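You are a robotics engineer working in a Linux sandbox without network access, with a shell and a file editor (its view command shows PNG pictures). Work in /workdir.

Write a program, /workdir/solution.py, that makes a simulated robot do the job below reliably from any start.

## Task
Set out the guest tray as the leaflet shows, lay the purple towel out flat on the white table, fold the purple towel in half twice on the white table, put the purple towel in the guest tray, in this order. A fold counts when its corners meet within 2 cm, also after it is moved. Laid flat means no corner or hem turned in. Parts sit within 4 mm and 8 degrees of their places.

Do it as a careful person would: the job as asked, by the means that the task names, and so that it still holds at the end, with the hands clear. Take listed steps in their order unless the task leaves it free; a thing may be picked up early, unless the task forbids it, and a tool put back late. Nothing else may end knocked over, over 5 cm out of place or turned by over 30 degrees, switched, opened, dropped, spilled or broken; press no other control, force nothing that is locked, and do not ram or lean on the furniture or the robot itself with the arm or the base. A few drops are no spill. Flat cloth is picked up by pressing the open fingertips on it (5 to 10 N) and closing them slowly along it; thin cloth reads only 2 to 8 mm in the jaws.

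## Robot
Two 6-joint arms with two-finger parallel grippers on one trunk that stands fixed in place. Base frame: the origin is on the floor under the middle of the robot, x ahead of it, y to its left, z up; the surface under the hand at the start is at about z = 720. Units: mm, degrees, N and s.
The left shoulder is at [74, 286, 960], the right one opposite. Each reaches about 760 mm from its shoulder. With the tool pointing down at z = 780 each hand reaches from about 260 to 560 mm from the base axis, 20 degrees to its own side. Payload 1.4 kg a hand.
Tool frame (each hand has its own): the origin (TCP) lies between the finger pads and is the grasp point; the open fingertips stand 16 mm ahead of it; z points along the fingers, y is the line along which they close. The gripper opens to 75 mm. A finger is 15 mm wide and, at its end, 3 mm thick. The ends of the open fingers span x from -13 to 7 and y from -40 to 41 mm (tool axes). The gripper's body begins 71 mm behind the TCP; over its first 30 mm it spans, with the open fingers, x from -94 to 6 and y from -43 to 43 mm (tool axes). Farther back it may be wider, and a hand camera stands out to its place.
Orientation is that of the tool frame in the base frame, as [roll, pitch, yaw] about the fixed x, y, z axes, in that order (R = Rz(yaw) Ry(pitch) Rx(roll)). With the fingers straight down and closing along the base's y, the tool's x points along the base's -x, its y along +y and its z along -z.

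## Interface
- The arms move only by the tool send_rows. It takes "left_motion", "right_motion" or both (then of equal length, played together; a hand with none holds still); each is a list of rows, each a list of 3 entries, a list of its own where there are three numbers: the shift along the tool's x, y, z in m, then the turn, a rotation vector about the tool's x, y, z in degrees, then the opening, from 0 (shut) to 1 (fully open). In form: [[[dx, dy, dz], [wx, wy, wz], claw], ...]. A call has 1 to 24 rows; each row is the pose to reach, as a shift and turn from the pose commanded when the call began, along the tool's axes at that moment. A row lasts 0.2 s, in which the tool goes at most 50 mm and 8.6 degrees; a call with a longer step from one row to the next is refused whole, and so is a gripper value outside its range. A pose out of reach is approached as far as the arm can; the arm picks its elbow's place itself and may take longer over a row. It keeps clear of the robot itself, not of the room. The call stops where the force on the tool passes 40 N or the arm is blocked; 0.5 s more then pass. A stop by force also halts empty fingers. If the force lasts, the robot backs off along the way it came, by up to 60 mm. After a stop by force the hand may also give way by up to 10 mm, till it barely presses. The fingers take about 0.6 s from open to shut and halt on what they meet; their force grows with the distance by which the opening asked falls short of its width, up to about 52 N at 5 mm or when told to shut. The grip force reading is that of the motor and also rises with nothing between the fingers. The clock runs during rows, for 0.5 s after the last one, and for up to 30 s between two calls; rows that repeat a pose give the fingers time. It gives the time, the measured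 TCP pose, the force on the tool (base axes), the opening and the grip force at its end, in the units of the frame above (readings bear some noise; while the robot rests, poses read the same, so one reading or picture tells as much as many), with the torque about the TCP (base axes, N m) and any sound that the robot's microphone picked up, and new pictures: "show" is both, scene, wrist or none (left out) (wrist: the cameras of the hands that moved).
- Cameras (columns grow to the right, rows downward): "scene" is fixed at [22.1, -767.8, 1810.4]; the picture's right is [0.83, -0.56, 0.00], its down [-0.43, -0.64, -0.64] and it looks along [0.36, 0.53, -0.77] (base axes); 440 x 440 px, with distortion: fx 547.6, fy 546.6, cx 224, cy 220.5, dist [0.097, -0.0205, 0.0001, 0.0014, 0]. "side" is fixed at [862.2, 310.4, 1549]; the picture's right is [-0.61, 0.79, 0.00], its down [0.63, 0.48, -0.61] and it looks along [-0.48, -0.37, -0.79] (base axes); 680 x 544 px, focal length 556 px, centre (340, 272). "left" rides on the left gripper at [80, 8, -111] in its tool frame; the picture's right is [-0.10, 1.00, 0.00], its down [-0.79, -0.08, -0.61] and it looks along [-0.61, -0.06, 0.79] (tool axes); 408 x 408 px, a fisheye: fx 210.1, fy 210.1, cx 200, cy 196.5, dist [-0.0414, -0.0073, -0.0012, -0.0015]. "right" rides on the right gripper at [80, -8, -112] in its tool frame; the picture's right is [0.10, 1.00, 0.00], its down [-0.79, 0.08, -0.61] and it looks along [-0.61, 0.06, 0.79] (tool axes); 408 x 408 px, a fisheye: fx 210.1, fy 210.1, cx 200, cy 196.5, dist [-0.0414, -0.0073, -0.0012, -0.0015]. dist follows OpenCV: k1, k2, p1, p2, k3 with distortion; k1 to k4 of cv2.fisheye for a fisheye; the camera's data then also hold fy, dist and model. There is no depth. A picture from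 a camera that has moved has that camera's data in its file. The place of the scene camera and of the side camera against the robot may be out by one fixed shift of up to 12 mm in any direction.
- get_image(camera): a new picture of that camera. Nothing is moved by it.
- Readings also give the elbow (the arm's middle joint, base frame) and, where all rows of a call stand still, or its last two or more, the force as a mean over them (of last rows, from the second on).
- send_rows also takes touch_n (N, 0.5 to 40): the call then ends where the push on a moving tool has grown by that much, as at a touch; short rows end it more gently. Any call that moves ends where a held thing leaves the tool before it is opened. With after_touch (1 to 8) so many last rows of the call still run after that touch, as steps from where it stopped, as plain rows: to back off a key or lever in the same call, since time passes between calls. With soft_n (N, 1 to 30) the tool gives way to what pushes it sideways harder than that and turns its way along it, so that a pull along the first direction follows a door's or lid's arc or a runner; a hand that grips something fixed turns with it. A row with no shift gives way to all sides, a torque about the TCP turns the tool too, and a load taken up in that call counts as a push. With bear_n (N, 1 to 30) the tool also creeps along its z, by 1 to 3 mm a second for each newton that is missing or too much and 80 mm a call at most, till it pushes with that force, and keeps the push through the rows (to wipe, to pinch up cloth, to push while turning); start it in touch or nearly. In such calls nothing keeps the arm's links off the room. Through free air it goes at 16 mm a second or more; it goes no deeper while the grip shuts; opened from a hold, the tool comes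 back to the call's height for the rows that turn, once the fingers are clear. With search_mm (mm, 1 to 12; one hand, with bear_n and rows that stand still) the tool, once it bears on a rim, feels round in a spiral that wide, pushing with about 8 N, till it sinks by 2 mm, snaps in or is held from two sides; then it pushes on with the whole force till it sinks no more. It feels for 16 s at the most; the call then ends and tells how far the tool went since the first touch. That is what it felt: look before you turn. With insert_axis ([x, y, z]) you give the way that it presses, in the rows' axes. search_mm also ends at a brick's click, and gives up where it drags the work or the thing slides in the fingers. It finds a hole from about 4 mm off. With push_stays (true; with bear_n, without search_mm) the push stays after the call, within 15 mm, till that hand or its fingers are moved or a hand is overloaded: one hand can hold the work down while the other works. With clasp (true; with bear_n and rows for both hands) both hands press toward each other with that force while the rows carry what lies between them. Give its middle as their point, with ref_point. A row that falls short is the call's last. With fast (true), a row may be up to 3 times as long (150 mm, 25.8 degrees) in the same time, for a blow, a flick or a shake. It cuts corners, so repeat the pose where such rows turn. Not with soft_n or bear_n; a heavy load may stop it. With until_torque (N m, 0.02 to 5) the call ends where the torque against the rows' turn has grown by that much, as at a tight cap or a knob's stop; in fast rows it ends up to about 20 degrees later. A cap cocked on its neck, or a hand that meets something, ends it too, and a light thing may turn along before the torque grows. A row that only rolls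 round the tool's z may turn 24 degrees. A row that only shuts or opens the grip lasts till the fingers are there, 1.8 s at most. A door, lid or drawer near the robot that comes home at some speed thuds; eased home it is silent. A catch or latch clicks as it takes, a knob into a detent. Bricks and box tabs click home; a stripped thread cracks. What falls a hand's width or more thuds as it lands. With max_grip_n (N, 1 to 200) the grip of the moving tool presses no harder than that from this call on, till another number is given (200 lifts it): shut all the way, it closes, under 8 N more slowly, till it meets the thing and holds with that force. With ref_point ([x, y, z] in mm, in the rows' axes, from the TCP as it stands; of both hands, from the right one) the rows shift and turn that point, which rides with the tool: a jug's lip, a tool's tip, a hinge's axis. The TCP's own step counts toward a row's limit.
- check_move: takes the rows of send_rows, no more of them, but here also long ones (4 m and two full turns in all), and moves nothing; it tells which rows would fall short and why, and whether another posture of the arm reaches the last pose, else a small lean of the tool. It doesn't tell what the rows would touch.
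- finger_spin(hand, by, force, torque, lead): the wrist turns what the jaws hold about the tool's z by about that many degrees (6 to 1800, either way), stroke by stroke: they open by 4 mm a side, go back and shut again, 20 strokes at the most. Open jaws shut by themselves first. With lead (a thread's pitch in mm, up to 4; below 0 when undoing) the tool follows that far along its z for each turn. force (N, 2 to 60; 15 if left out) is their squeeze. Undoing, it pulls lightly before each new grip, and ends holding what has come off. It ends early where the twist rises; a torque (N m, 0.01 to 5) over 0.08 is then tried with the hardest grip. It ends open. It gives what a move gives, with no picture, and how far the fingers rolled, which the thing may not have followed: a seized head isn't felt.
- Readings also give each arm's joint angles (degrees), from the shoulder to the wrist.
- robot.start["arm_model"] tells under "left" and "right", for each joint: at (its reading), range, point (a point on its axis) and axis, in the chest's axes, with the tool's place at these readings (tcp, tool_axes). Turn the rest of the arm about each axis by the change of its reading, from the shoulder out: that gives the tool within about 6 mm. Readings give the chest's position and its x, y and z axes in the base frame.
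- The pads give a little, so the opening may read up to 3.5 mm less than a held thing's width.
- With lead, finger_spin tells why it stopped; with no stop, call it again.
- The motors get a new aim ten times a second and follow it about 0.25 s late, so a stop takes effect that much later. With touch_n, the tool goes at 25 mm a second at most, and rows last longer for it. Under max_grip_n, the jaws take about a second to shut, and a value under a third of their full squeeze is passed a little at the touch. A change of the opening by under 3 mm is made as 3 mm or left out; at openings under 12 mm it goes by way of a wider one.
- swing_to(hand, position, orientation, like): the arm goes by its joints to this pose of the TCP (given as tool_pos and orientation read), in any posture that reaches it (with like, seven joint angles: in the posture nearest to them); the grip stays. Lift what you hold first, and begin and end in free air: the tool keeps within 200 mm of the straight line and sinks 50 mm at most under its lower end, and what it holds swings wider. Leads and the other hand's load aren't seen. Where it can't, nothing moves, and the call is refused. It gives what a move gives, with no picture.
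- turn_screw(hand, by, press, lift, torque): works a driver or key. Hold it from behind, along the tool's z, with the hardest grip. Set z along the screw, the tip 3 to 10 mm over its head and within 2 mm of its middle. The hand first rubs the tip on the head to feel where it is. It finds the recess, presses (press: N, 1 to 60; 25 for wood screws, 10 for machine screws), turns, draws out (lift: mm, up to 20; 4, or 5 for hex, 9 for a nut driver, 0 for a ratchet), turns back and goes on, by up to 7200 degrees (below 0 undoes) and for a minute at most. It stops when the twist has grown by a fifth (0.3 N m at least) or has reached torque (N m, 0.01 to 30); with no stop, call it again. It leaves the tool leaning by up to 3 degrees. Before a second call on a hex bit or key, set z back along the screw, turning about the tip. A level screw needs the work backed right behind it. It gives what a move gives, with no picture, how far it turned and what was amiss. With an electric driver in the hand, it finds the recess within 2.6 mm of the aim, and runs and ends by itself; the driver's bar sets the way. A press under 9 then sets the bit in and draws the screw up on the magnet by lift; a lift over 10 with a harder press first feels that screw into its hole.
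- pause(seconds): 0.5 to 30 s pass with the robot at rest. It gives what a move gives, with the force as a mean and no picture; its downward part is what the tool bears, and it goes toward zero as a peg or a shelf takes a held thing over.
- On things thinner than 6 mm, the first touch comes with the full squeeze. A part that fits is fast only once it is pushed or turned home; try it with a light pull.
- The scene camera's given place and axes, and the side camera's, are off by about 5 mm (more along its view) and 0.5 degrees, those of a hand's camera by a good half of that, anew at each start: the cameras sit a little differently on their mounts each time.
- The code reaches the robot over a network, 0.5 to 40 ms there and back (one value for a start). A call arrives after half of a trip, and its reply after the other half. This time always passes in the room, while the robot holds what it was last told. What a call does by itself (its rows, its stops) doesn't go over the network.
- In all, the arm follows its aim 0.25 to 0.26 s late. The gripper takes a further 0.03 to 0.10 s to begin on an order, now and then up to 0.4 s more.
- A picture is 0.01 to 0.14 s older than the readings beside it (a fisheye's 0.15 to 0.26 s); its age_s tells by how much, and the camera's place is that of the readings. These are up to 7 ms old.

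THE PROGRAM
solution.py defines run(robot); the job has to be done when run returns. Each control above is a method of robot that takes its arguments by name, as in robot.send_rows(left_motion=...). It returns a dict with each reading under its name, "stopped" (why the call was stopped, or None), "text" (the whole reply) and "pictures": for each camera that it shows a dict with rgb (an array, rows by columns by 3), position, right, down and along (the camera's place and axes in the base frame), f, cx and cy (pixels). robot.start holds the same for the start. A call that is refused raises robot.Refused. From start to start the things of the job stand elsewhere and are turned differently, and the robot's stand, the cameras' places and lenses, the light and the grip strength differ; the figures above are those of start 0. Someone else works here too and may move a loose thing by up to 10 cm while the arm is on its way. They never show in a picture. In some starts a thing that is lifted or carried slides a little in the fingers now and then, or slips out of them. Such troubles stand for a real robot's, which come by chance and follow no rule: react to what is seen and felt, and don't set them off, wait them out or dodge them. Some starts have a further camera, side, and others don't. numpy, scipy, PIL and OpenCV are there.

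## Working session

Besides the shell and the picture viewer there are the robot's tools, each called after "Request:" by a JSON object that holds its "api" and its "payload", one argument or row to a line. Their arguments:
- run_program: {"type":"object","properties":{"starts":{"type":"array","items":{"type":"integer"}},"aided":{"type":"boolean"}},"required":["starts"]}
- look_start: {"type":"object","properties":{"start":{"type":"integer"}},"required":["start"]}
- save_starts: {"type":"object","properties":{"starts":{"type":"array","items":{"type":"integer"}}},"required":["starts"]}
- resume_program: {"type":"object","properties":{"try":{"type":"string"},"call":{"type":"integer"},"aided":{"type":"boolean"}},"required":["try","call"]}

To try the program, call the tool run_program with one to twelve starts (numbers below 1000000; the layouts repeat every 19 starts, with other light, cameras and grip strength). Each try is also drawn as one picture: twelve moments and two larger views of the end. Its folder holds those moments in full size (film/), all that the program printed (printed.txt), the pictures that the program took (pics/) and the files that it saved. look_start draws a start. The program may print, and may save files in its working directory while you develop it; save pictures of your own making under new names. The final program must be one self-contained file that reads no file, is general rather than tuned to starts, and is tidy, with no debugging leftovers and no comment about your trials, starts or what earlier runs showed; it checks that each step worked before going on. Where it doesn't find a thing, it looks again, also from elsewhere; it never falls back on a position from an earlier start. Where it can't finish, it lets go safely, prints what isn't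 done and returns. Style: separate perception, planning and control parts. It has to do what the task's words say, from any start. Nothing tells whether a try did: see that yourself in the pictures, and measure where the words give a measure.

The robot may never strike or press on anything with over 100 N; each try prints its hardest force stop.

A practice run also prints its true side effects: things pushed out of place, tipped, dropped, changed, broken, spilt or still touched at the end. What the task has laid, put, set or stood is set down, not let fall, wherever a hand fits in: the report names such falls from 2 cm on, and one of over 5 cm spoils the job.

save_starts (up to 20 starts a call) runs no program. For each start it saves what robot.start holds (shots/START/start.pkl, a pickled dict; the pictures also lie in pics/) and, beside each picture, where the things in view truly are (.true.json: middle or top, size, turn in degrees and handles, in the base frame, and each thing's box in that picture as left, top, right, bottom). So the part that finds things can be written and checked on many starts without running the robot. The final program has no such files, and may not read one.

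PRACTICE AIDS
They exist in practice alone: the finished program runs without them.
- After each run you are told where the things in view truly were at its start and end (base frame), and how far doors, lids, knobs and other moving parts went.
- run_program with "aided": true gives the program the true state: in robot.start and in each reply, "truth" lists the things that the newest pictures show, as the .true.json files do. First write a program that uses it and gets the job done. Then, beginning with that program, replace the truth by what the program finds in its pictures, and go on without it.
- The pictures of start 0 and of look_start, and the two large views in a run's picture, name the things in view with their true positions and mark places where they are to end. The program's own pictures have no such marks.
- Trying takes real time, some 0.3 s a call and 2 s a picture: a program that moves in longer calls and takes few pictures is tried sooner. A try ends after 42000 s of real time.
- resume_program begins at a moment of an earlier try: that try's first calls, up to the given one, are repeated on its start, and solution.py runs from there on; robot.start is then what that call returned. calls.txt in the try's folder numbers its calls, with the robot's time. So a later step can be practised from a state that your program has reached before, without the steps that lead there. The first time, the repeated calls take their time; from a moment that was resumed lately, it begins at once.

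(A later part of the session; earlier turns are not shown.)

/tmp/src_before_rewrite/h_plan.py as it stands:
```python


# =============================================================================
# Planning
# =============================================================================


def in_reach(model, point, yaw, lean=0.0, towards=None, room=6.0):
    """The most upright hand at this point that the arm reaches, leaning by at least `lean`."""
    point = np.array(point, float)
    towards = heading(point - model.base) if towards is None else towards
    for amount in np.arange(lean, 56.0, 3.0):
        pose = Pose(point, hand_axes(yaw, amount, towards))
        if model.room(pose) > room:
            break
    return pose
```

```bash
cd /workdir && cat src/m_towel.py
```

```text
# =============================================================================
# The job: the towel
# =============================================================================

PINCH_PRESS = 8.0
PULL_PRESS = 5.0
TOUCH_PRESS = 2.0
LEAST_CLOTH = {1: 1.5, 2: 5.0, 4: 14.5}


class TowelWork:
    def __init__(self, body, scene):
        self.body, self.scene = body, scene
        self.left, self.right = body.left, body.right
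        self.place = Workplace(scene.board)

    def park_right(self):
        arm = self.right
        arm.move(in_reach(arm.model, at_height(arm.pose.p, max(arm.pose.p[2], 870)), arm.pose.yaw - 180),
                 in_reach(arm.model, (330, self.place.board_side - 190, 920), 50.0))

    def park_right_far(self):
        self.right.move(in_reach(self.right.model, (200, -560, 950), -40.0))

    def survey(self, layers, xs):
        """The towel's outline, seen by the left hand from above these x; once more from higher up if need be."""
        arm, views = self.left, []
        for z, sideways in ((930, 0), (990, 50), (990, -50)):
            for x in sorted(xs, key=lambda x: abs(x - arm.pose.p[0])):
                y = self.place.middle + (30 if layers < 2 else 0) + sideways
                arm.move(in_reach(arm.model, (x, y, z), 0.0), opening=0, dwell=2)
                views.append(self.scene.look(arm))
            towel = find_towel(ClothSight(*views), TABLE + layers * LAYER, *self.place.bounds)
            if towel is not None:
                trace("survey", towel.corners.astype(int).tolist(), towel.lengths, towel.widths, truth=True)  #dev
                self.sight = ClothSight(*views)
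                return towel
        raise Trouble("the towel isn't found")

    def lay_flat(self):
        for _ in range(8):
            towel = self.survey(1, (340, 520))
            pulls = flattening_pulls(towel, self.place)
            if not pulls:
                return towel
            self.draw(next((pull for pull in pulls if pull.room(self.left.model) > 3), pulls[-1]))
        raise Trouble("the towel doesn't lie flat")

    def turn_doubled(self, towel):
        for _ in range(6):
            pull = next_turn(towel, self.place)
            if pull is None:
                return towel
            self.draw(pull, 2)
            towel = self.survey(2, (350, 480))
        raise Trouble("the towel isn't turned for its second fold")

    def draw(self, pull, layers=1, force=PULL_PRESS, opening=FULL_OPENING):
        arm = self.left
        touch = pull.poses(arm.model, TABLE + 2 * layers)[0]
        arm.move(touch.shifted(UP * 70), touch.shifted(UP * 14), opening=opening)
        self.press({arm: touch}, force)
        z = TABLE + 2 * layers + arm.stand.p[2] - touch.p[2]
        arm.move(*pull.poses(arm.model, z)[1:], stride=20, swing=4, dwell=1)
        trace("drawn", *[(s[0], round(s[1])) for s in (pull.stations[0], pull.stations[-1])], arm.tip, arm.force, "z", round(z))  #dev
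        arm.shift(UP * 6, rows=2, press=0)
        arm.shift(UP * 50)

    def press(self, poses, force):
        """Sets the fingertips down lightly at these poses, and then presses with about this force."""
        self.body.move({arm: [pose] for arm, pose in poses.items()}, rows=3, dwell=1, press=TOUCH_PRESS)
        trace("touched", *[(arm.tip, arm.force) for arm in poses])  #dev
        for _ in range(3):
            self.body.move({arm: [at_level(pose, arm.pose.p[2] - 1)] for arm, pose in poses.items()}, rows=2, press=force)
            trace("pressed", *[(arm.tip, arm.force) for arm in poses])  #dev
            if all(abs(arm.force[2] - force) < 2.5 or abs(arm.pose.p[2] - 1 - arm.stand.p[2]) < 1 for arm in poses):
                return

    def pinch(self, arms, shift):
        """Shuts the pressed fingertips slowly, while the hands move by `shift`."""
        goals = {arm: [arm.stand.shifted(at_height(shift, 0))] for arm in arms}
        for _ in range(3):
            rows = max(2, round(max(arm.aim.opening for arm in arms) / 8))
            if not self.body.move(goals, rows=rows, dwell=1, opening=0, press=PINCH_PRESS):
                break
            for arm in arms:
                arm.aim.opening = arm.width
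        trace("pinched", *[(arm.tip, arm.force, arm.width) for arm in arms])  #dev
        self.body.shift(arms, UP * 4, rows=2, opening=0, press=0)

    def take_edge(self, fold):
        for end in reversed(fold.ends):
            pose = fold.pinch_pose(end)
            end.arm.move(pose.shifted(UP * 90), pose.shifted(UP * 30), opening=fold.opening, dwell=2)
        ends = fold.ends
        for _ in range(3):
            for end in ends:
                lines = ClothSight(end.arm.picture()).corner(end.corner, -fold.way, fold.side(end), fold.top, 22.0, fold.hems)
                trace("corner", end.corner, lines and lines[0].meet(lines[1]), truth=True)  #dev
                if lines is not None:
                    end.corner = lines[0].meet(lines[1])
            poses = {end.arm: fold.pinch_pose(end) for end in ends}
            self.body.move({arm: [pose.shifted(UP * 10)] for arm, pose in poses.items()}, rows=2)
            self.body.settle({arm: pose.shifted(UP * 10) for arm, pose in poses.items()}, tolerance=2.0, tries=1)
            self.press(poses, PINCH_PRESS)
            for arm in poses:
                if fold.layers == 1 and arm.force[2] > 4:
                    trace("touch", arm.side, round(arm.tip[2], 1), arm.force)  #dev
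                    arm.learn_touch(TABLE + 1)
            self.pinch(list(poses), fold.way * fold.opening / 4)
            ends = [end for end in ends if end.arm.width < LEAST_CLOTH[fold.layers]]
            if not ends or _ == 2:
                return
            self.body.shift([end.arm for end in ends], UP * -3, rows=2, press=PULL_PRESS)
            self.spread({end.arm: poses[end.arm] for end in ends}, fold.opening)
        raise Trouble("the towel's edge isn't in the fingers")

    def spread(self, poses, opening):
        """Undoes a pinch: the fingers open while they press, back to where they stood, and rise."""
        self.body.move({arm: [at_level(pose, arm.stand.p[2])] for arm, pose in poses.items()}, rows=7, dwell=1, opening=opening)
        trace("spread", *[(arm.tip, arm.force) for arm in poses])  #dev
        self.body.shift(list(poses), UP * 7, rows=2, press=0)
        self.body.move({arm: [pose.shifted(UP * 32)] for arm, pose in poses.items()}, dwell=2)

    def find_goals(self, fold, reach):
        sights = {}
        for end in fold.ends:
            sights[end] = ClothSight(end.arm.picture())
            lines = sights[end].corner(end.goal, fold.way, fold.side(end), fold.top, reach, fold.hems)
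            trace("goal", end.goal, lines and lines[0].meet(lines[1]), truth=end is fold.ends[-1])  #dev
            if lines is not None:
                end.goal = lines[0].meet(lines[1])
        fold.square_to_goals()
        return sights

    def shortfall(self, fold, end, sight):
        """By how much the edge would stay short of its goal if it were laid down now."""
        ahead = (end.goal - end.arm.tip[:2]) @ fold.way
        inside = end.goal - fold.side(end) * 45
        loop = sight.edge(inside - fold.way * fold.length / 2, -fold.way, 60.0, fold.top + 3 * fold.layers, 30.0)
        by_loop = loop and 2 * (-loop.beyond(inside) - fold.length / 2 + 4)
        expected = 2 * STRIPE_PITCH + (0.8 * by_loop if loop else 15)
        stripe = fold.layers == 1 and sight.stripe(inside - fold.way * expected, fold.way, 60.0, fold.top + 6, 24.0) or None
        by_stripe = stripe and stripe.beyond(inside) - 2 * STRIPE_PITCH
        trace("short", end.arm.side, "loop", by_loop and round(by_loop, 1), "stripe", by_stripe and round(by_stripe, 1), "tip", round(ahead), round((end.goal - end.arm.tip[:2]) @ fold.side(end)), round(end.arm.tip[2]), "w", end.arm.width)  #dev
        if stripe is None:
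            return ahead - end.hover
        return (1 - end.trust) * (ahead - end.hover) + end.trust * (by_stripe - TUNE["stripe", end.flank])

    def fold(self, fold):
        self.take_edge(fold)
        self.body.move(fold.raised(), stride=24, swing=6, dwell=2)
        self.find_goals(fold, 45.0)
        self.body.move({end.arm: fold.arc(end) for end in fold.ends}, stride=22, swing=6, dwell=2)
        for reach in (26.0, 14.0, 14.0):
            sights = self.find_goals(fold, reach)
            missing = {end: self.shortfall(fold, end, sights[end]) for end in fold.ends}
            short = {end: (end.goal - end.arm.tip[:2]) @ fold.way - np.clip(missing[end], -8, 20) for end in fold.ends}
            if max(missing.values()) < 8 or fold.layers == 2:
                break
            self.body.move({end.arm: [fold.pose(end, short[end] + max(3.0, -missing[end]), fold.hover)] for end in fold.ends}, rows=2, dwell=1)
        if fold.layers == 2:
            short = {end: TUNE["tip", end.flank] + TUNE["on", 2] for end in fold.ends}
        self.body.move({end.arm: [fold.pose(end, short[end] - TUNE["on", fold.layers], TUNE["low", fold.layers])] for end in fold.ends}, rows=3, dwell=2)
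        sights = self.find_goals(fold, 12.0)  #dev
        [self.shortfall(fold, end, sights[end]) for end in fold.ends]  #dev
        self.unroll([end.arm for end in fold.ends], fold.way)

    def unroll(self, arms, way):
        """Opens the fingers with the trailing one at rest, then lets that one sweep the tuck open."""
        self.body.move({arm: [arm.pose.shifted(at_height(way * TUNE["sweep"][0], 4))] for arm in arms}, rows=4, dwell=1, opening=44)
        self.body.move({arm: [arm.pose.shifted(at_height(way * TUNE["sweep"][1], 22)), arm.pose.shifted(at_height(way * TUNE["sweep"][1], 110))]
                        for arm in arms}, stride=20)

    def fold_once(self, towel):
        self.fold(Fold(towel, 1, self.place, self.left, self.right))
        self.park_right()
        return self.survey(2, (430,))

    def fold_again(self, towel):
        self.last = Fold(towel, 2, self.place, self.left, self.right)
        self.fold(self.last)
        self.park_right()
        return self.survey(4, (410,))

    def carry(self, towel):
        arm = self.left
        self.park_right_far()
        carry = Carry(towel, self.scene.tray, arm.model)
        pose = carry.pinch_pose()
        arm.move(pose.shifted(UP * 100), pose.shifted(UP * 25), opening=FULL_OPENING, dwell=1)
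        self.take_stack(pose, -towel.left)
        self.lay_stack(carry, carry.way_over(arm.pose, -towel.left))
        return carry

    def take_stack(self, pose, to_hems):
        arm = self.left
        for _ in range(3):
            arm.settle(pose.shifted(UP * 25), tolerance=2.0, tries=1)
            self.press({arm: pose}, PINCH_PRESS)
            self.pinch([arm], to_hems * TUNE["still"])
            if arm.width > LEAST_CLOTH[4] or _ == 2:
                break
            arm.shift(UP * -3, rows=2, press=PULL_PRESS)
            self.spread({arm: pose}, FULL_OPENING)
        arm.picture()  #dev
        trace("held", arm.tip, arm.width, truth=True)  #dev

    def lay_stack(self, carry, way_over):
        arm = self.left
        arm.move(*way_over, stride=26, swing=6, dwell=2)
        self.scene.look(arm)
        trace("over", arm.tip, arm.width, truth=True)  #dev
        arm.move(*carry.way_down(), stride=16, swing=5, dwell=1)
        arm.picture()  #dev
        trace("down", arm.tip, arm.width, arm.force, truth=True)  #dev
        self.press({arm: carry.pose(0, 0)}, PULL_PRESS)
        self.spread({arm: carry.pose(-TUNE["still"], 0)}, FULL_OPENING)
```

```bash
cd /workdir && cat src/i_towel_plan.py
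```

```text
# =============================================================================
# Planning: the towel
# =============================================================================

AHEAD, LEFT = vec(1.0, 0.0), vec(0.0, 1.0)


def turned(way, degrees):
    return turn([0, 0, degrees])[:2, :2] @ way


class Workplace:
    """Where the towel is worked on: left of the board, clear of the robot, in reach of both hands."""

    def __init__(self, board):
        self.board_side = board.p[1] + BOARD_HALF[1]
        self.right = float(np.clip(20.0, self.board_side + 45, self.board_side + 100))
        self.middle = self.right + TOWEL_WIDTH / 2
        self.near = max(240.0, board.p[0] - BOARD_HALF[0] - 10)
        self.far = 682.0
        self.fold_lines = {1: 292.0, 2: 312.0}
        self.turned = vec(428.0, self.middle - 20)
        self.bounds = vec(130.0, self.board_side - 120), vec(800.0, self.board_side + 520)


class Pull:
    """Fingertips pressed on the cloth draw it along. They begin at `start`, and each leg adds stations."""

    def __init__(self, start, yaw):
        self.stations = [(start, yaw)]

    def by(self, shift, swing=0.0):
        start, yaw = self.stations[-1]
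        count = math.ceil(max(norm(shift) / 45, abs(swing) / 12))
        self.stations += [(start + shift * k / count, yaw + swing * k / count) for k in range(1, count + 1)]
        return self

    def around(self, lever, swing):
        """Swings about the point that lies `lever` from the fingers."""
        start, yaw = self.stations[-1]
        for angle in np.linspace(0, swing, math.ceil(abs(swing) / 12) + 1)[1:]:
            self.stations.append((start + lever - turned(lever, angle), yaw + angle))
        return self

    def poses(self, model, z):
        poses = []
        for place, yaw in self.stations:
            clear_of_body = min(0.0, (place[0] - 295) * 0.3) * max(0.0, math.cos(math.radians(yaw)))
            poses.append(tips_level_at(model, at_height(place, z), yaw, clear_of_body))
        return poses

    def room(self, model):
        return min(model.room(pose) for pose in self.poses(model, TABLE))


def flattening_pulls(towel, place):
    """Pulls that take the towel further toward lying flat in its place, the best first; none once it does."""
    far, near = (towel.far_right + towel.far_left) / 2, (towel.near_right + towel.near_left) / 2
    far_way = -left_of(unit(towel.far_left - towel.far_right))
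    near_way = -left_of(unit(towel.near_left - towel.near_right))
    slack = TOWEL_LENGTH - towel.lengths
    misplaced = (min(towel.near_right[0], towel.near_left[0]) < 218 or towel.near_right[0] > place.near + 75
                 or abs(heading(near_way)) > 14 or not -30 < near[1] - place.middle < 45)
    if slack.max() < 14 and not misplaced:
        return []
    room_ahead = place.far - far[0]
    if slack.min() > 40 or misplaced:
        ends = [(far - far_way * 22, far_way, vec(place.far - 22, place.middle + 10)),
                (near + near_way * 22, near_way, vec(place.near + 10, place.middle))]
        return [Pull(start, heading(way)).by(end - start, -heading(way)) for start, way, end in ends[0 if room_ahead > 30 else 1:]]
    ends = [(near + near_way * 22, -towel.ahead), (far - far_way * 22, towel.ahead)]
    side = towel.left * (1 if slack[1] > slack[0] else -1)
    return [Pull(start + side * aside, heading(towel.ahead)).by(way * (slack.max() + 25))
            for aside in (80, 40) for start, way in (ends if near[0] - place.near > room_ahead else ends[::-1])]


def tow(towel, swing, target):
    """The pull that turns the towel by `swing` and takes its middle nearest to the target.

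    Drawn by one edge, the cloth follows like a trailer: it stays flat, and turns about a point beyond its middle.
    """
    choices = []
    for way, half in zip((towel.ahead, towel.left, -towel.ahead, -towel.left), np.tile(towel.half, 2)):
        hitch = half - 30
        pivot = 0.32 * norm(towel.half) ** 2 / hitch
        rest = target - towel.middle - pivot * (turned(way, swing) - way)
        drawn = way * np.clip(rest @ way, 0, 140)
        yaw = wrap(heading(way) + swing / 2 + 20, 180) - 20 - swing / 2
        choices.append((norm(rest - drawn), Pull(towel.middle + way * hitch, yaw).by(drawn).around(-way * (hitch + pivot), swing)))
    return min(choices, key=lambda choice: choice[0])[1]


def next_turn(towel, place):
    """The pull that takes the doubled towel further toward lying with its hems on the right; None once it does."""
    across_stripes = towel.ahead if towel.hems[0] else towel.left
    swing = -45 - wrap(heading(across_stripes) + 45, 180)
    if abs(swing) > 65:
        return tow(towel, swing / 2, towel.middle + vec(38 if swing < 0 else -5, 90))
    off = towel.middle - place.turned
    if abs(swing) < 14 and min(towel.near_left[0], towel.near_right[0]) > 262 and off[0] < 50 and abs(off[1]) < 38:
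        return None
    return tow(towel, swing, place.turned)


def tilted(pose, way, degrees):
    """Turned about its fingertips so that the finger toward `way` stands higher."""
    tips, rotation = pose.outward(UP * FINGERTIP), turn(vec(way[1], -way[0], 0) * degrees)
    return Pose(tips + rotation @ (pose.p - tips), rotation @ pose.R)


class End:
    """One end of the edge that a fold takes over, with the corner that it has to meet."""

    def __init__(self, arm, corner, flank, lean, inset, drift, hover, trust):
        self.arm, self.corner, self.flank, self.lean, self.inset, self.drift = arm, corner, flank, lean, inset, drift
        self.hover, self.trust = hover, trust
        self.goal = None


class Fold:
    """The near edge is pinched near both its ends, lifted, and laid over onto the far edge.

    One finger stands on the table and one on the cloth, `bite` from the edge. The tuck between them
    unrolls the way the edge is carried.
    """

    def __init__(self, towel, layers, place, left, right):
        self.layers, self.hems, self.way = layers, towel.hems, towel.ahead
        self.length = TOWEL_LENGTH if layers == 1 else TOWEL_WIDTH
        self.bite = TUNE["bite", layers]
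        self.opening = self.bite + TUNE["outside", layers]
        self.top = TABLE + layers * LAYER
        self.free = self.length / 2 - self.bite
        self.hover = 58.0 if layers == 1 else 48.0
        self.ends = [End(right, towel.near_right, -1, *TUNE["right", layers]), End(left, towel.near_left, 1, *TUNE["left", layers])]
        self.middle = towel.middle + self.way * (place.fold_lines[layers] - towel.middle[0]) / self.way[0]

    def side(self, end):
        return left_of(self.way) * end.flank

    @property
    def yaw(self):
        return heading(self.way) + 90

    def pinch_pose(self, end):
        middle = end.corner + self.way * (self.bite - self.opening / 2) - self.side(end) * end.inset
        level = tips_level_at(end.arm.model, at_height(middle, TABLE + self.layers), self.yaw, end.lean)
        return tilted(level, self.way, TUNE["tilt", self.layers])

    def raised(self):
        """Poses that lift the edge and draw the rest of the cloth till its middle is near the fold's line."""
        span = norm(self.ends[0].arm.tip[:2] - self.ends[-1].arm.tip[:2]) + sum(end.inset for end in self.ends)
        poses = {}
        for end in self.ends:
            place = self.middle - self.way * 38 + self.side(end) * (span / 2 - end.inset)
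            end.goal = place + self.way * (self.length / 2 + 38) + self.side(end) * end.inset
            high = tips_at(end.arm.model, at_height(place, TABLE + 1.42 * self.free - 19), self.yaw, end.lean)
            poses[end.arm] = [end.arm.pose.shifted(UP * 30), high]
        return poses

    def square_to_goals(self):
        self.way = left_of(unit(self.ends[0].goal - self.ends[1].goal))

    def pose(self, end, short, height):
        place = end.goal - self.way * short - self.side(end) * end.inset + left_of(self.way) * end.drift
        pose = tips_at(end.arm.model, at_height(place, self.top + height), self.yaw, end.lean)
        if self.layers == 1 and end.flank < 0:
            return pose.shifted(at_height(left_of(self.way) * TUNE["per lean"] * (lean_of(pose) - 21), 0))
        return pose

    def arc(self, end):
        """Keeps the lifted cloth just slack enough that the fold doesn't roll beyond the middle."""
        heights = np.linspace(self.free, self.hover, 4)
        return [self.pose(end, height + self.bite + spare + TUNE['back', self.layers, end.flank], height) for height, spare in zip(heights, (22, 4, -8, -17))]


class Carry:
    """The folded towel is pinched from above near its closed end, hung from there, and laid into the bay.

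    It is lifted toward its hems and set down away from them, so that the loose ends always trail.
    """

    LIFT = 190.0

    def __init__(self, towel, tray, model):
        self.model, self.towel = model, towel
        from_end = TUNE["tail"] + FULL_OPENING / 2
        self.grip = (towel.far_left + towel.near_left) / 2 - towel.left * from_end + towel.ahead * TUNE["across"]
        self.way, self.yaw = tray.R[:2, 0], tray.yaw - 90
        self.rest = tray.outward(at_height(BAY + vec(TOWEL_LENGTH / 4 - from_end - TUNE["still"] + 12, 8 - TUNE["across"]), TRAY_FLOOR + 11))
        self.lean = lean_of(tips_level_at(model, self.rest + at_height(self.way * TUNE["still"], 0), self.yaw))

    def pinch_pose(self):
        return tips_level_at(self.model, at_height(self.grip, TABLE + 11), heading(self.towel.ahead), min(self.lean, 25.0))

    def pose(self, short, height):
        aside = left_of(self.way) * TUNE["aside"] * max(short, 0) / TUNE["drag"]
        return tips_at(self.model, self.rest + at_height(-self.way * short - aside, height), self.yaw, self.lean)

    def way_over(self, start, to_hems):
        lifts = [start.shifted(at_height(to_hems * along * TUNE["drag"], up * self.LIFT))
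                 for along, up in ((0.0, 0.1), (0.5, 0.6), (0.8, 1.1))]
        return lifts + [self.pose(TUNE["drag"] + 12, 1.05 * self.LIFT)]

    def way_down(self):
        return [self.pose(along * TUNE["drag"], up * self.LIFT) for along, up in ((1.0, 0.8), (0.62, 0.55), (0.25, 0.27), (0.0, 0.06))]


def at_level(pose, z):
    return Pose(at_height(pose.p, z), pose.R)
```

```bash
cd /workdir && cat src/l_parts.py
```

```text
# =============================================================================
# The job: setting out the tray
# =============================================================================

GRIP_FORCE = 20.0
FEATHER_PRESS = 0.5
SLIDE_MARGIN = 25.0
MOST_TROUBLES = 14
MOST_MOVES = 26
# Hand poses from which to look: x and y from the board's middle, z and yaw.
OVER_BOARD = ((10, -180, 955, 0), (0, -170, 945, -80), (20, -40, 945, 0), (90, -150, 940, -20), (0, -290, 955, -30),
              (10, 120, 945, 30), (-40, -60, 930, -70))
OVER_SEATS = ((20, -20, 935, 0), (20, -50, 925, -70), (70, -10, 925, 20)) + OVER_BOARD
# Shifts from the seen middle of a seat with which a part is tried in it.
SEAT_TRIES = [vec(0, 0, 0)] * 2 + [at_height(direction(137.5 * k) * (0.8 + 0.15 * k), 0) for k in range(9)]


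class TrayWork:
    """The right hand sets the parts on their seats in the leaflet's order.

    `placed` are the parts that were seen to sit there, `load` is the one in the fingers, and `held` its pose there.
    `failed` are the hand's poses in grasps that did not work, `doubted` the parts that had to be set again.
    """

    def __init__(self, body, scene):
        self.scene, self.arm = scene, body.right
        self.parts, self.placed, self.failed, self.doubted = leaflet_parts(), [], [], []
        self.load = self.held = None

    @property
    def loose(self):
        return [part for part in self.parts if part not in self.placed]

    def set_out(self):
        moves = 0
        for _ in range(MOST_TROUBLES):
            try:
                self.survey(OVER_BOARD if self.loose else OVER_SEATS)
                if not self.loose:
                    break
                while self.loose and moves < MOST_MOVES:
                    moves += 1
                    self.move_part(self.loose[0])
            except Trouble as trouble:
                print(f"Trying again: {trouble}.")
                trace("TROUBLE", trouble)  #dev
                self.let_go()
        if self.loose:
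            raise Trouble("these aren't in their places: " + ", ".join(part.name for part in self.loose))

    # Looking

    def sight(self):
        sight = PartSight(self.scene.look(self.arm), self.scene, self.parts)
        for part in self.placed:
            part.pose = self.seat_of(part)
        return sight

    def seat_of(self, part):
        return self.scene.tray @ Pose(part.seat)

    def on_seat(self, part, pose, aside, rise):
        """Whether a part at this pose is no more than so far beside its seat and above it."""
        off, middle = self.seat_of(part).inverse() @ pose, UP * part.shape.height / 2
        shift = off.outward(middle) - middle
        trace("  seat", part.name, shift * 10, round(tilt_of(off), 1), round(wrap(off.yaw, 180)))  #dev
        return norm(shift[:2]) < aside and shift[2] < rise and (part.shape.round or abs(wrap(off.yaw, 180)) < 1.5 * aside)

    def survey(self, viewpoints):
        """Finds the parts anew, from as many viewpoints as that takes. What bears a placed part is in its place too."""
        bases = [part.base for part in self.placed]
        missing, sights = sorted((part for part in self.parts if part not in bases), key=lambda part: part.hue is None), []
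        for x, y, z, yaw in viewpoints:
            self.travel(in_reach(self.arm.model, self.scene.board.outward((x, y, z)), yaw), opening=0)
            sights.append(self.sight())
            for part in list(missing) if len(sights) > 1 else ():
                pose = locate(part, sights[-3:], 30.0 if part in self.placed else 12.0)
                if pose is not None:
                    missing.remove(part)
                    part.pose = pose
                    if part in self.placed and not self.on_seat(part, pose, 9.0, 9.0):
                        self.placed.remove(part)
            if not missing or (len(sights) > 3 and all(part in self.placed for part in missing)):
                return
        raise Trouble("these aren't found: " + ", ".join(part.name for part in missing))

    def watch(self, wanted):
        """Keeps up with the loose parts; tells how far the wanted one is from where it was thought to be."""
        sight, before = self.sight(), wanted.pose
        for part in self.loose:
            seen = sight.near(part, part.pose)
            if not seen.sure and seen.in_sight > 60:
                trace("  lost", part.name, seen.agreeing, seen.in_sight)  #dev
                seen = next((found for found in sight.standing(part) if found.sure and sight.vacant(part, found.pose)), seen)
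            if seen.sure:
                part.pose = seen.pose
            elif part is wanted:
                raise Trouble(f"the {part.name} isn't where it was")
        trace("  watch", wanted.name, (wanted.pose.p - before.p) * 10, part=wanted)  #dev
        return norm(before.step_to(wanted.pose) * vec(1, 1, 1, 0.5, 0.5, 0.5))

    def see_load(self):
        """Sees how the fingers have their load; gives how far the arm's model has it from where the picture does."""
        seen = self.sight()
        found = seen.in_fingers(self.load, self.held)
        if found.sure:
            self.held = seen.view.hand.inverse() @ found.pose
        self.load.pose = seen.view.hand @ self.held
        bias = (self.arm.pose @ self.held).p - self.load.pose.p
        trace("  load", found.agreeing, found.in_sight, self.held.p * 10, "bias", bias * 10, part=self.load)  #dev
        return bias

    # Moving

    def heed(self, ended, goal):
        """Makes sure that a move has got to its goal, or as good as there."""
        if ended and "left the tool" in ended and self.load:
            name, self.load = self.load.name, None
            raise Trouble(f"the {name} has slipped out of the fingers")
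        if ended and not ("out of reach" in ended and norm(self.arm.pose.p - goal.p) < 10):
            raise Trouble(f"a move of the right hand ended early ({ended})")

    def go(self, *waypoints, **options):
        self.heed(self.arm.move(*waypoints, **options), waypoints[-1])

    def ease_to(self, goal, **options):
        self.heed(self.arm.ease_to(goal, **options), goal)

    def way_to(self, goal, opening=0.0):
        """Poses that lead there over all that is in the way."""
        points = hand_points(max(self.arm.width, opening))
        if self.load:
            points = np.vstack([points, self.held.outward(part_points(self.load.shape))])
        around = Surroundings(self.scene, [part for part in self.parts if part is not self.load])
        return around.way_over(self.arm.model, points, self.arm.pose, goal, SLIDE_MARGIN)

    def travel(self, goal, opening=None):
        self.go(*self.way_to(goal, opening or 0.0), opening=opening, stride=30, dwell=2)

    def reaches(self, hand):
        return self.arm.can_reach(*self.way_to(hand.shifted(UP * 60)), hand.shifted(vec(-5, 0, -3)))

    # Handling a part

    def around(self, part):
        return Surroundings(self.scene, others_of(part, self.parts))

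    def plan(self, part, aside=False):
        """The grasp that takes the part to its seat, or else to a free spot where it can be taken better."""
        around, doubtful = self.around(part), []
        spots = around.free_spots(part) + around.lying_spots(part, self.arm.model.base)
        for target in spots if aside else [self.seat_of(part)] + spots:
            for grasp in plan_grasps(part, target, self.arm.model, around, crosswise=target in spots)[:20]:
                hand = part.pose @ grasp.grip
                untried = all(norm(hand.step_to(other)) > 12 for other in self.failed)
                if untried and self.reaches(hand) and (tilt_of(part.pose) < 12 or self.reaches(grasp.target @ grasp.grip)):
                    trace("plan", part.name, "hand", round(swing_of(self.arm.model, hand)), round(lean_of(hand)), grasp.opening, "to", target.p, round(tilt_of(target)), len(doubtful))  #dev
                    return grasp
                doubtful.append(grasp)
        trace("plan doubtful", part.name, len(doubtful))  #dev
        return doubtful[len(self.failed) % min(len(doubtful), 3)] if doubtful else None

    def make_room(self, part):
        """Sets aside the nearest thing that keeps the fingers from this part."""
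        points = part.pose.outward(part_points(part.shape))
        bases = [other.base for other in self.placed]
        gaps = {other: other.shape.distance(other.pose.inward(points)).min() - other.shape.height / 4
                for other in others_of(part, self.parts) if other not in bases}
        for other in sorted(gaps, key=gaps.get):
            if gaps[other] < 40 and self.plan(other, aside=True):
                self.placed = [placed for placed in self.placed if placed is not other]
                return self.move_part(other, aside=True)
        raise Trouble(f"the fingers have no room at the {part.name}")

    def move_part(self, part, aside=False):
        grasp = self.approach(part, aside)
        if grasp is None:
            return self.make_room(part)
        self.take(part, grasp)
        self.failed.pop()
        self.go(self.arm.pose.shifted(UP * 25), stride=10)
        if norm(grasp.target.p - self.seat_of(part).p) > 5:
            self.set_aside(grasp.target)
        else:
            self.insert(part)
            self.check_seat(part)

    def approach(self, part, aside):
        """Brings the open fingers just over the part, wherever it is by then; None if they have no room there."""
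        for _ in range(4):
            grasp = self.plan(part, aside)
            if grasp is None:
                return None
            self.failed.append(part.pose @ grasp.grip)
            top = part.pose.outward(part_points(part.shape))[:, 2].max()
            self.travel(at_level(part.pose @ grasp.grip, max(top + 45, 835)), opening=grasp.opening)
            if self.watch(part) < 8:
                self.go(at_level(part.pose @ grasp.grip, top + FINGERTIP + 8), stride=20, dwell=2)
                if self.watch(part) < 6:
                    return grasp
            self.failed.pop()
        raise Trouble(f"the {part.name} doesn't stay in one place")

    def take(self, part, grasp):
        arm, goal = self.arm, part.pose @ grasp.grip
        arm.settle(at_level(goal, arm.pose.p[2]), tries=2)
        if arm.move(goal, touch_n=7.0) and arm.pose.p[2] > goal.p[2] + 4:
            raise Trouble(f"the fingers met something at the {part.name}")
        arm.settle(goal, tries=2)
        arm.jaws(0, max_grip_n=GRIP_FORCE)
        if not -3.5 < arm.width - grasp.width < 2.5:
            raise Trouble(f"the {part.name} isn't in the fingers")
        self.load, self.held = part, Pose(-goal.inward(arm.pose.p) * vec(1, 0, 1)) @ grasp.grip.inverse()
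        trace("shut", arm.width, goal.inward(arm.pose.p) * 10, part=part)  #dev

    def over(self, target, height):
        """The hand's pose that has the load so high over the target, turned about its axis as it is now."""
        spin = (target.inverse() @ self.load.pose).yaw
        spin = spin if self.load.shape.round else 180.0 * round(spin / 180)
        return (target @ on_floor((0, 0), spin) @ self.held.inverse()).shifted(UP * height)

    def bring(self, target, height):
        """Takes the load to so high over the target."""
        choices = [pose @ self.held.inverse() for _, pose in spins(self.load, target, self.held, self.arm.model, self.around(self.load))]
        choices = choices or [self.over(target, 0.0)]
        self.travel(next((hand for hand in choices if self.reaches(hand)), choices[0]).shifted(UP * height))
        self.see_load()

    def sink(self, target, height, **options):
        """Lowers the load toward this height over the target, with no more than a light push; gives the height reached."""
        goal = self.over(target, height)
        ended = self.arm.move(goal, dwell=2, press=FEATHER_PRESS, touch_n=14.0, **options)
        if ended and "as much as was asked" not in ended:
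            self.heed(ended, goal)
        reached = (self.arm.pose @ self.held).p - target.p
        trace("down", reached[2], reached[:2] * 10, self.arm.force)  #dev
        return reached[2]

    def set_aside(self, spot):
        self.bring(spot, SLIDE_MARGIN)
        self.sink(spot, -6.0, stride=5)
        self.release()

    def insert(self, part):
        """Lowers the part into its seat. Where it stays on the rim, it is lifted and tried again."""
        rim = part.depth
        self.bring(self.seat_of(part), rim + SLIDE_MARGIN)
        self.ease_to(self.over(self.seat_of(part), max(rim + 5, 15)), tries=1)
        for shift in SEAT_TRIES:
            shift = shift + self.see_load()
            seat = self.seat_of(part).shifted(shift + (part.shape is DISH) * unit(part.pose.p - self.arm.pose.p) * vec(0.7, 0, 0))
            self.ease_to(self.over(seat, rim + 3))
            self.arm.picture(), trace("hover", part=part)  #dev
            height = self.sink(seat, rim - 8, stride=4)
            if part.shape is DISH and height < rim - 0.5:
                if self.jiggle(seat) < 1.5:
                    return self.release()
            elif height < max(rim - 4, rim / 2):
                self.sink(seat, -3.0, stride=5)
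                return self.release()
            self.go(self.over(seat, max(rim + 6, 15)), dwell=2, press=0)
        raise Trouble(f"the {part.name} doesn't go into its place")

    def jiggle(self, seat):
        """Slides the dish to and fro under a light push, so that a side that is still on the rim drops in."""
        goal = self.over(seat, -3.0)
        across, back = seat.R[:, 1], seat.R[:, 0] * np.sign(seat.inward(goal.p)[0])
        strokes = [goal.shifted(shift) for shift in (4 * across, -4 * across, 0 * across, 4 * back, back) for _ in range(2)]
        self.go(*strokes, stride=3, dwell=1, press=2 * FEATHER_PRESS)
        reached = (self.arm.pose @ self.held).p - seat.p
        trace("jiggled", reached[2], reached[:2] * 10, self.arm.force)  #dev
        return reached[2]

    def release(self):
        arm, part = self.arm, self.load
        part.pose, self.load = arm.pose @ self.held, None
        arm.jaws(min(arm.width + 14.5, FULL_OPENING))
        trace("open", arm.width, part=part)  #dev
        self.go(arm.stand.shifted(UP * 48), stride=12, dwell=2, press=0)

    def check_seat(self, part):
        """A shallow seat, or a doubt, takes a second look from another side."""
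        sights, leeway = [self.sight()], max(self.doubted.count(part) - 1, 0)

        def sits():
            level = part.shape is not DISH or tilt_of(seen.pose) < 2.3 + leeway
            return self.on_seat(part, seen.pose, 4.0 + leeway, part.depth / 2 - 1.0 + leeway) and level

        seen = fit_part(sights, part, part.pose, RESTING, (8, 5, 3, 2, 2))
        if part.depth < 8 or not (seen.sure and sits()):
            yaw = 5.0 if abs(swing_of(self.arm.model, self.arm.pose)) > 40 else -80.0
            self.travel(in_reach(self.arm.model, (max(part.pose.p[0], 300), part.pose.p[1], 880), yaw))
            seen = fit_part(sights + [self.sight()], part, part.pose, RESTING, (8, 5, 3, 2, 2))
        trace("check", seen.agreeing, seen.in_sight, part=part)  #dev
        if seen.sure and not sits():
            part.pose = seen.pose
            self.doubted.append(part)
            raise Trouble(f"the {part.name} doesn't sit in its place")
        self.placed.append(part)

    def let_go(self):
        """Sets down what is still in the fingers, on the board if it can, and takes the hand up."""
        arm = self.arm
        if self.load and arm.width > self.load.shape.grip_width / 2:
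            try:
                self.set_aside(self.around(self.load).free_spots(self.load)[0])
            except Trouble:
                if self.load:
                    arm.move(at_level(arm.pose, TABLE), touch_n=5.0)
        self.load = None
        arm.jaws(min(arm.width + 12, FULL_OPENING))
        arm.move(at_level(arm.pose, max(arm.pose.p[2], 860)), stride=15, press=0)
```

```bash
cd /workdir && cat src/j_control.py src/k_scene.py src/h_plan.py
```

```text
# =============================================================================
# Control: moving the true hands through the world
# =============================================================================

MOST_ROWS = 24
JOINT_STEP = vec(7.5, 7.5, 7.5, 7.5, 7.5, 10.0)


class Trouble(Exception):
    """A step did not work."""


def in_steps(starts, waypoints, stride, swing, least=1):
    """Poses for one row each, taking several hands together in straight lines through their waypoints."""
    rows = []
    for goals in waypoints:
        steps = [start.step_to(goal) for start, goal in zip(starts, goals)]
        count = max(least, *[math.ceil(max(norm(step[:3]) / stride, norm(step[3:]) / swing)) for step in steps])
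        rows += [[start.blend(goal, (k + 1) / count) for start, goal in zip(starts, goals)] for k in range(count)]
        starts = goals
    return rows


@dataclass
class Aim:
    """What an arm is told: the pose as its motors read it, the opening, and how hard the fingertips press down.

    `wish` is the true pose that this is meant to bring about, `slack` the side of its friction that each joint
    is on, and `spare` what else its aim needs to be ahead of it.
    """

    pose: Pose
    opening: float
    press: float = 0.0
    wish: Pose = None
    slack: np.ndarray = 0.0
    spare: np.ndarray = 0.0
    rows: int = 1


class Body:
    """The robot's controls, with its latest readings."""

    def __init__(self, robot):
        self.robot = robot
        self.left, self.right = Arm(self, "left"), Arm(self, "right")
        self.take(robot.start)

    def take(self, readings):
        self.readings = readings
        for arm in (self.left, self.right):
            arm.joints = arm.model.joints_of(readings, arm.side)
            arm.width = float(readings[arm.side + "_gripper_width"])
            arm.force = np.array(readings[arm.side + "_force"], float)

    def send(self, aims, **options):
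        """Sends {arm: [aim for each row]}; gives why the call ended early, or None."""
        motions = {arm.side + "_motion": arm.rows_for(own) for arm, own in aims.items()}
        self.take(self.robot.send_rows(**motions, **options))
        ended = self.readings["stopped"] or next((key for key in self.readings if "out of reach" in key), None)
        for arm, own in aims.items():
            arm.aim = own[-1]
            if ended:
                arm.aim = Aim(read_pose(self.readings, arm.side), own[-1].opening)
        return ended

    def move(self, goals, stride=35.0, swing=7.0, rows=1, dwell=0, opening=None, press=None, **options):
        """Takes {arm: [waypoints]} together in straight lines, in at least so many rows, while the opening and
        the press change evenly to the given ones. Gives why that ended early, or None."""
        arms = list(goals)
        count = max(len(own) for own in goals.values())
        waypoints = [[own[min(k, len(own) - 1)] for own in goals.values()] for k in range(count)]
        starts = [arm.stand for arm in arms]
        path = in_steps(starts, waypoints, stride, swing)
        if len(path) < rows:
            path = [[start.blend(goal, (k + 1) / rows) for start, goal in zip(starts, waypoints[-1])] for k in range(rows)]
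        ramp = np.r_[np.arange(1, len(path) + 1) / len(path), np.ones(dwell)]
        path += [path[-1]] * dwell
        wishes = {}
        for k, arm in enumerate(arms):
            openings = arm.aim.opening + (0 if opening is None else opening - arm.aim.opening) * ramp
            presses = arm.aim.press + (0 if press is None else press - arm.aim.press) * ramp
            wishes[arm] = list(zip([poses[k] for poses in path], openings, presses))
        done, ended = 0, None
        while done < len(path) and not ended:
            aims = {arm: [arm.aim] for arm in arms}
            for together in zip(*[arm.aims_for(wishes[arm][done:done + MOST_ROWS]) for arm in arms]):
                parts = in_steps([own[-1].pose for own in aims.values()], [[aim.pose for aim in together]], 48.0, 8.4,
                                 min(max(aim.rows for aim in together), 8))
                if len(aims[arms[0]]) + len(parts) > MOST_ROWS + 1:
                    break
                for k, (own, aim) in enumerate(zip(aims.values(), together)):
                    own += [replace(aim, pose=poses[k]) for poses in parts]
                done += 1
            ended = self.send({arm: own[1:] for arm, own in aims.items()}, **options)
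        return ended

    def settle(self, goals, tolerance=1.0, tries=3, **options):
        """Takes out what the soft joints leave of the way to {arm: pose}."""
        for _ in range(tries):
            off = {arm: [goal] for arm, goal in goals.items() if norm((arm.pose.p - goal.p) * vec(1, 1, 0.5)) > tolerance}
            if off:
                self.move(off, dwell=1, **options)

    def shift(self, arms, shift, **options):
        return self.move({arm: [arm.stand.shifted(shift)] for arm in arms}, **options)

    def jaws(self, arms, opening, **options):
        """Takes the fingers there with the hands at rest."""
        return self.send({arm: [replace(arm.aim, opening=opening)] for arm in arms}, **options)

    def pause(self, seconds):
        self.take(self.robot.pause(seconds=seconds))


class Arm:
    """One arm, spoken to in poses of its true hand in the world."""

    def __init__(self, body, side):
        start = body.robot.start
        self.body, self.side = body, side
        self.model = ArmModel(start, side)
        self.given_mount = read_pose(start, side).inverse() @ camera_pose(start["pictures"][side])
        self.mount = self.given_mount
        self.mount_errors, self.whites = [], []
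        self.joints = self.width = self.force = None
        self.aim = Aim(read_pose(start, side), FULL_OPENING)

    @property
    def pose(self):
        return self.model.true_chain(self.joints)[0]

    @property
    def tip(self):
        return self.pose.outward(UP * FINGERTIP)

    @property
    def stand(self):
        """Where the next move starts. Pressed fingertips stick, so their place tells little about the aim."""
        return self.aim.wish if self.aim.press else self.pose

    def aims_for(self, wishes):
        """Aims that take the true hand from where it is through these (pose, opening, press).

        Each joint keeps the lead that its aim has over it in free air. The lead is changed by what
        friction takes where the joint turns back, and by what the joint gives under the press.
        """
        model, joints, slack, spare = self.model, self.joints, self.aim.slack, self.aim.spare
        if self.aim.press:
            joints = self._joints_for(self.aim.wish, joints)
        else:
            told = model.solve(self.aim.pose, joints, model.chain)
            spare = 0.0 if told is None else told - joints - model.lead(joints, slack, 0.0)
        aims = []
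        for pose, opening, press in wishes:
            before, joints = joints, self._joints_for(pose, joints)
            slack = np.clip(slack + (joints - before) / 0.15, -1, 1)
            told = model.chain(joints + spare + model.lead(joints, slack, press))[0]
            rows = int(np.max(np.abs(joints - before) / JOINT_STEP) + 0.9) or 1
            aims.append(Aim(told, opening, press, pose, slack, spare, rows))
        return aims

    def _joints_for(self, pose, near):
        """Where the arm is too short for the pose, the hand leans outward till it gets there."""
        outward = direction(heading(pose.p - self.model.base))
        for lean in range(0, 50, 2):
            joints = self.model.solve(Pose(pose.p, turn(vec(outward[1], -outward[0], 0) * lean) @ pose.R), near)
            if joints is not None and self.model.to_stops(joints)[2:4].min() > 1.0:
                return joints
        raise Trouble(f"the {self.side} hand can't reach {np.round(pose.p)}")

    def move(self, *waypoints, **options):
        return self.body.move({self: waypoints}, **options)

    def shift(self, shift, **options):
        return self.move(self.stand.shifted(shift), **options)

    def settle(self, goal, **options):
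        self.body.settle({self: goal}, **options)

    def jaws(self, opening, **options):
        return self.body.jaws([self], opening, **options)

    def ease_to(self, goal, tries=4):
        """Comes to a pose finely: each joint arrives the way that it will go on turning when the hand sinks."""
        for _ in range(tries):
            joints = self._joints_for(goal, self.joints)
            higher = self._joints_for(goal.shifted(UP * 3), joints)
            run_up = self.model.true_chain(higher + np.where(higher - joints > 0.01, 0.4, -0.4))[0]
            ended = self.move(run_up, run_up, goal, stride=12, dwell=2)
            trace("  ease", goal.step_to(self.pose) * 10)  #dev
            if norm(self.pose.p - goal.p) > 10:
                ended = ended or "something is in its way"
            if ended or norm((self.pose.p - goal.p)[:2]) < 0.6:
                break
        return ended

    def can_reach(self, *waypoints):
        """Whether the robot would let the hand go through these poses to the last one."""
        aims = self.aims_for([(pose, self.aim.opening, 0.0) for pose in waypoints[-MOST_ROWS:]])
        reply = self.body.robot.check_move(**{self.side + "_motion": self.rows_for(aims)})
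        "short" in reply["text"] and trace("  reach", reply["text"][26:150])  #dev
        return not any("would fall short" in key for key in reply)

    def rows_for(self, aims):
        steps = [self.aim.pose.inverse() @ aim.pose for aim in aims]
        return [[(step.p / 1000).tolist(), turn_vector(step.R).tolist(), float(np.clip(aim.opening / FULL_OPENING, 0, 1))]
                for step, aim in zip(steps, aims)]

    def learn_touch(self, z):
        """The fingertips stand on something of this height."""
        before = self.pose
        self.model.learn_height(self.joints, vec(-6 * np.sign(before.R[2, 0]), 0, FINGERTIP), z)
        self.aim.wish = self.pose @ before.inverse() @ self.stand

    def picture(self):
        picture = self.body.robot.get_image(camera=self.side)["pictures"][self.side]
        return View(picture, self.pose @ self.mount, self.mount, self.width, self.whites)

    def learn_mount(self, view):
        errors = measure_mount(view, self.given_mount)
        if errors is not None:
            self.mount_errors.append(errors)
            self.mount = view.mount = self.given_mount.nudged(np.median(self.mount_errors, axis=0))


# =============================================================================
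# The job: finding the tray, and teaching each arm where it truly is
# =============================================================================


class Scene:
    """Where the tray and its board are. Every picture that shows the tray refines the model of its arm."""

    def __init__(self, body):
        self.body = body
        self.tray = self.board = None

    def look(self, arm):
        view = arm.picture()
        fit = fit_tray(view, self.tray, vec(3, 3, 3, 0.6, 0.6, 0.6), (5, 3, 2, 2))
        if fit.share < 0.4 and fit.agreeing < 150 and self._find_moved_tray(view):
            return view
        if fit.agreeing > 45 and fit.share > 0.4:
            view.camera = view.camera.nudged(fit.values)
            arm.model.learn(arm.joints, arm.mount, view.camera, fit.information)
        return view

    def _find_moved_tray(self, view):
        rough = search_tray(view, self.tray.yaw + np.arange(-30.0, 31.0, 5.0))
        if rough is None:
            return False
        fit = fit_tray(view, rough, vec(15, 15, 1, 0.2, 0.2, 4), (10, 7, 5, 3, 2, 2))
        if fit.agreeing < 150 or fit.share < 0.6:
            return False
        tray = view.camera @ view.camera.nudged(fit.values).inverse() @ rough
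        self.tray = on_floor(tray.outward(UP * TRAY_TOP), tray.yaw)
        return True

    def sight_tray(self, arm):
        """Teaches an arm that may still be far off; tells whether its picture showed the tray."""
        view = arm.picture()
        arm.learn_mount(view)
        tray = self.tray or search_tray(view)
        if tray is None:
            return False
        for start in (view.camera, match_tray_area(view, tray)):
            view.camera = start
            for reaches in ((12, 9, 7, 5, 3, 2), (4, 3, 2, 2)):
                fit = fit_tray(view, tray, vec(60, 60, 60, 10, 10, 10), reaches)
                view.camera = view.camera.nudged(fit.values)
            if fit.agreeing > 130 and fit.share > 0.55:
                if self.tray is None:
                    self.tray, self.board = tray, tray @ on_floor(BOARD_MIDDLE)
                arm.model.learn(arm.joints, arm.mount, view.camera, fit.information)
                return True
        return False

    def find_tray(self):
        left, right = self.body.left, self.body.right
        if self.sight_tray(left) or self.sight_tray(right):
            return
        for y in (-200.0, -350.0, -80.0):
            right.move(Pose((380, y, 980), hand_axes()), dwell=2)
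            if self.sight_tray(right):
                return
        raise Trouble("the tray isn't found")

    def teach(self, arm, poses):
        seen = 0
        for pose in poses:
            if arm.model.room(pose) > 5:
                arm.move(pose, dwell=2)
                seen += self.sight_tray(arm)
        if seen < 2:
            raise Trouble(f"the {arm.side} hand's camera doesn't show the tray clearly")


# =============================================================================
# Planning: hand poses
# =============================================================================


def least_lean(model, pose_at, most=50.0):
    """The pose_at(lean) with the least lean that the arm reaches with room to spare, or else the roomiest."""
    rooms = []
    for lean in np.arange(0.0, most + 1, 5.0):
        rooms.append(model.room(pose_at(lean)))
        if rooms[-1] > 5:
            low, high = max(lean - 5, 0), lean
            while high - low > 1:
                middle = (low + high) / 2
                low, high = (low, middle) if model.room(pose_at(middle)) > 5 else (middle, high)
            return pose_at(high)
    return pose_at(5.0 * np.argmax(rooms))


def lean_of(pose):
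    return math.degrees(math.acos(min(-pose.R[2, 2], 1.0)))


def leaning_out(model, point, axes, lean):
    """These axes with the fingers swung away from the arm's shoulder."""
    outward = direction(heading(point - model.base))
    return turn(vec(outward[1], -outward[0], 0) * lean) @ axes


def in_reach(model, point, yaw, lean=0.0):
    """The hand at this point, leaning outward as far as the arm needs."""
    point = np.array(point, float)
    return least_lean(model, lambda more: Pose(point, leaning_out(model, point, hand_axes(yaw, lean), more)))


def on_tips(point, axes):
    return Pose(point - axes[:, 2] * FINGERTIP + UP * 6 * abs(axes[2, 0]), axes)


def tips_at(model, point, yaw, lean=0.0):
    """The hand with its fingertips at this point, leaning outward as far as the arm needs."""
    return least_lean(model, lambda more: on_tips(point, leaning_out(model, point, hand_axes(yaw, lean), more)))


def tips_level_at(model, point, yaw, lean=0.0):
    """The hand with both fingertips at this point's height: it leans only about the line of closing."""
    sense = 1 if abs(wrap(heading(point - model.base) - yaw)) < 90 else -1
    return least_lean(model, lambda more: on_tips(point, hand_axes(yaw, lean + sense * more)), 40.0)
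```

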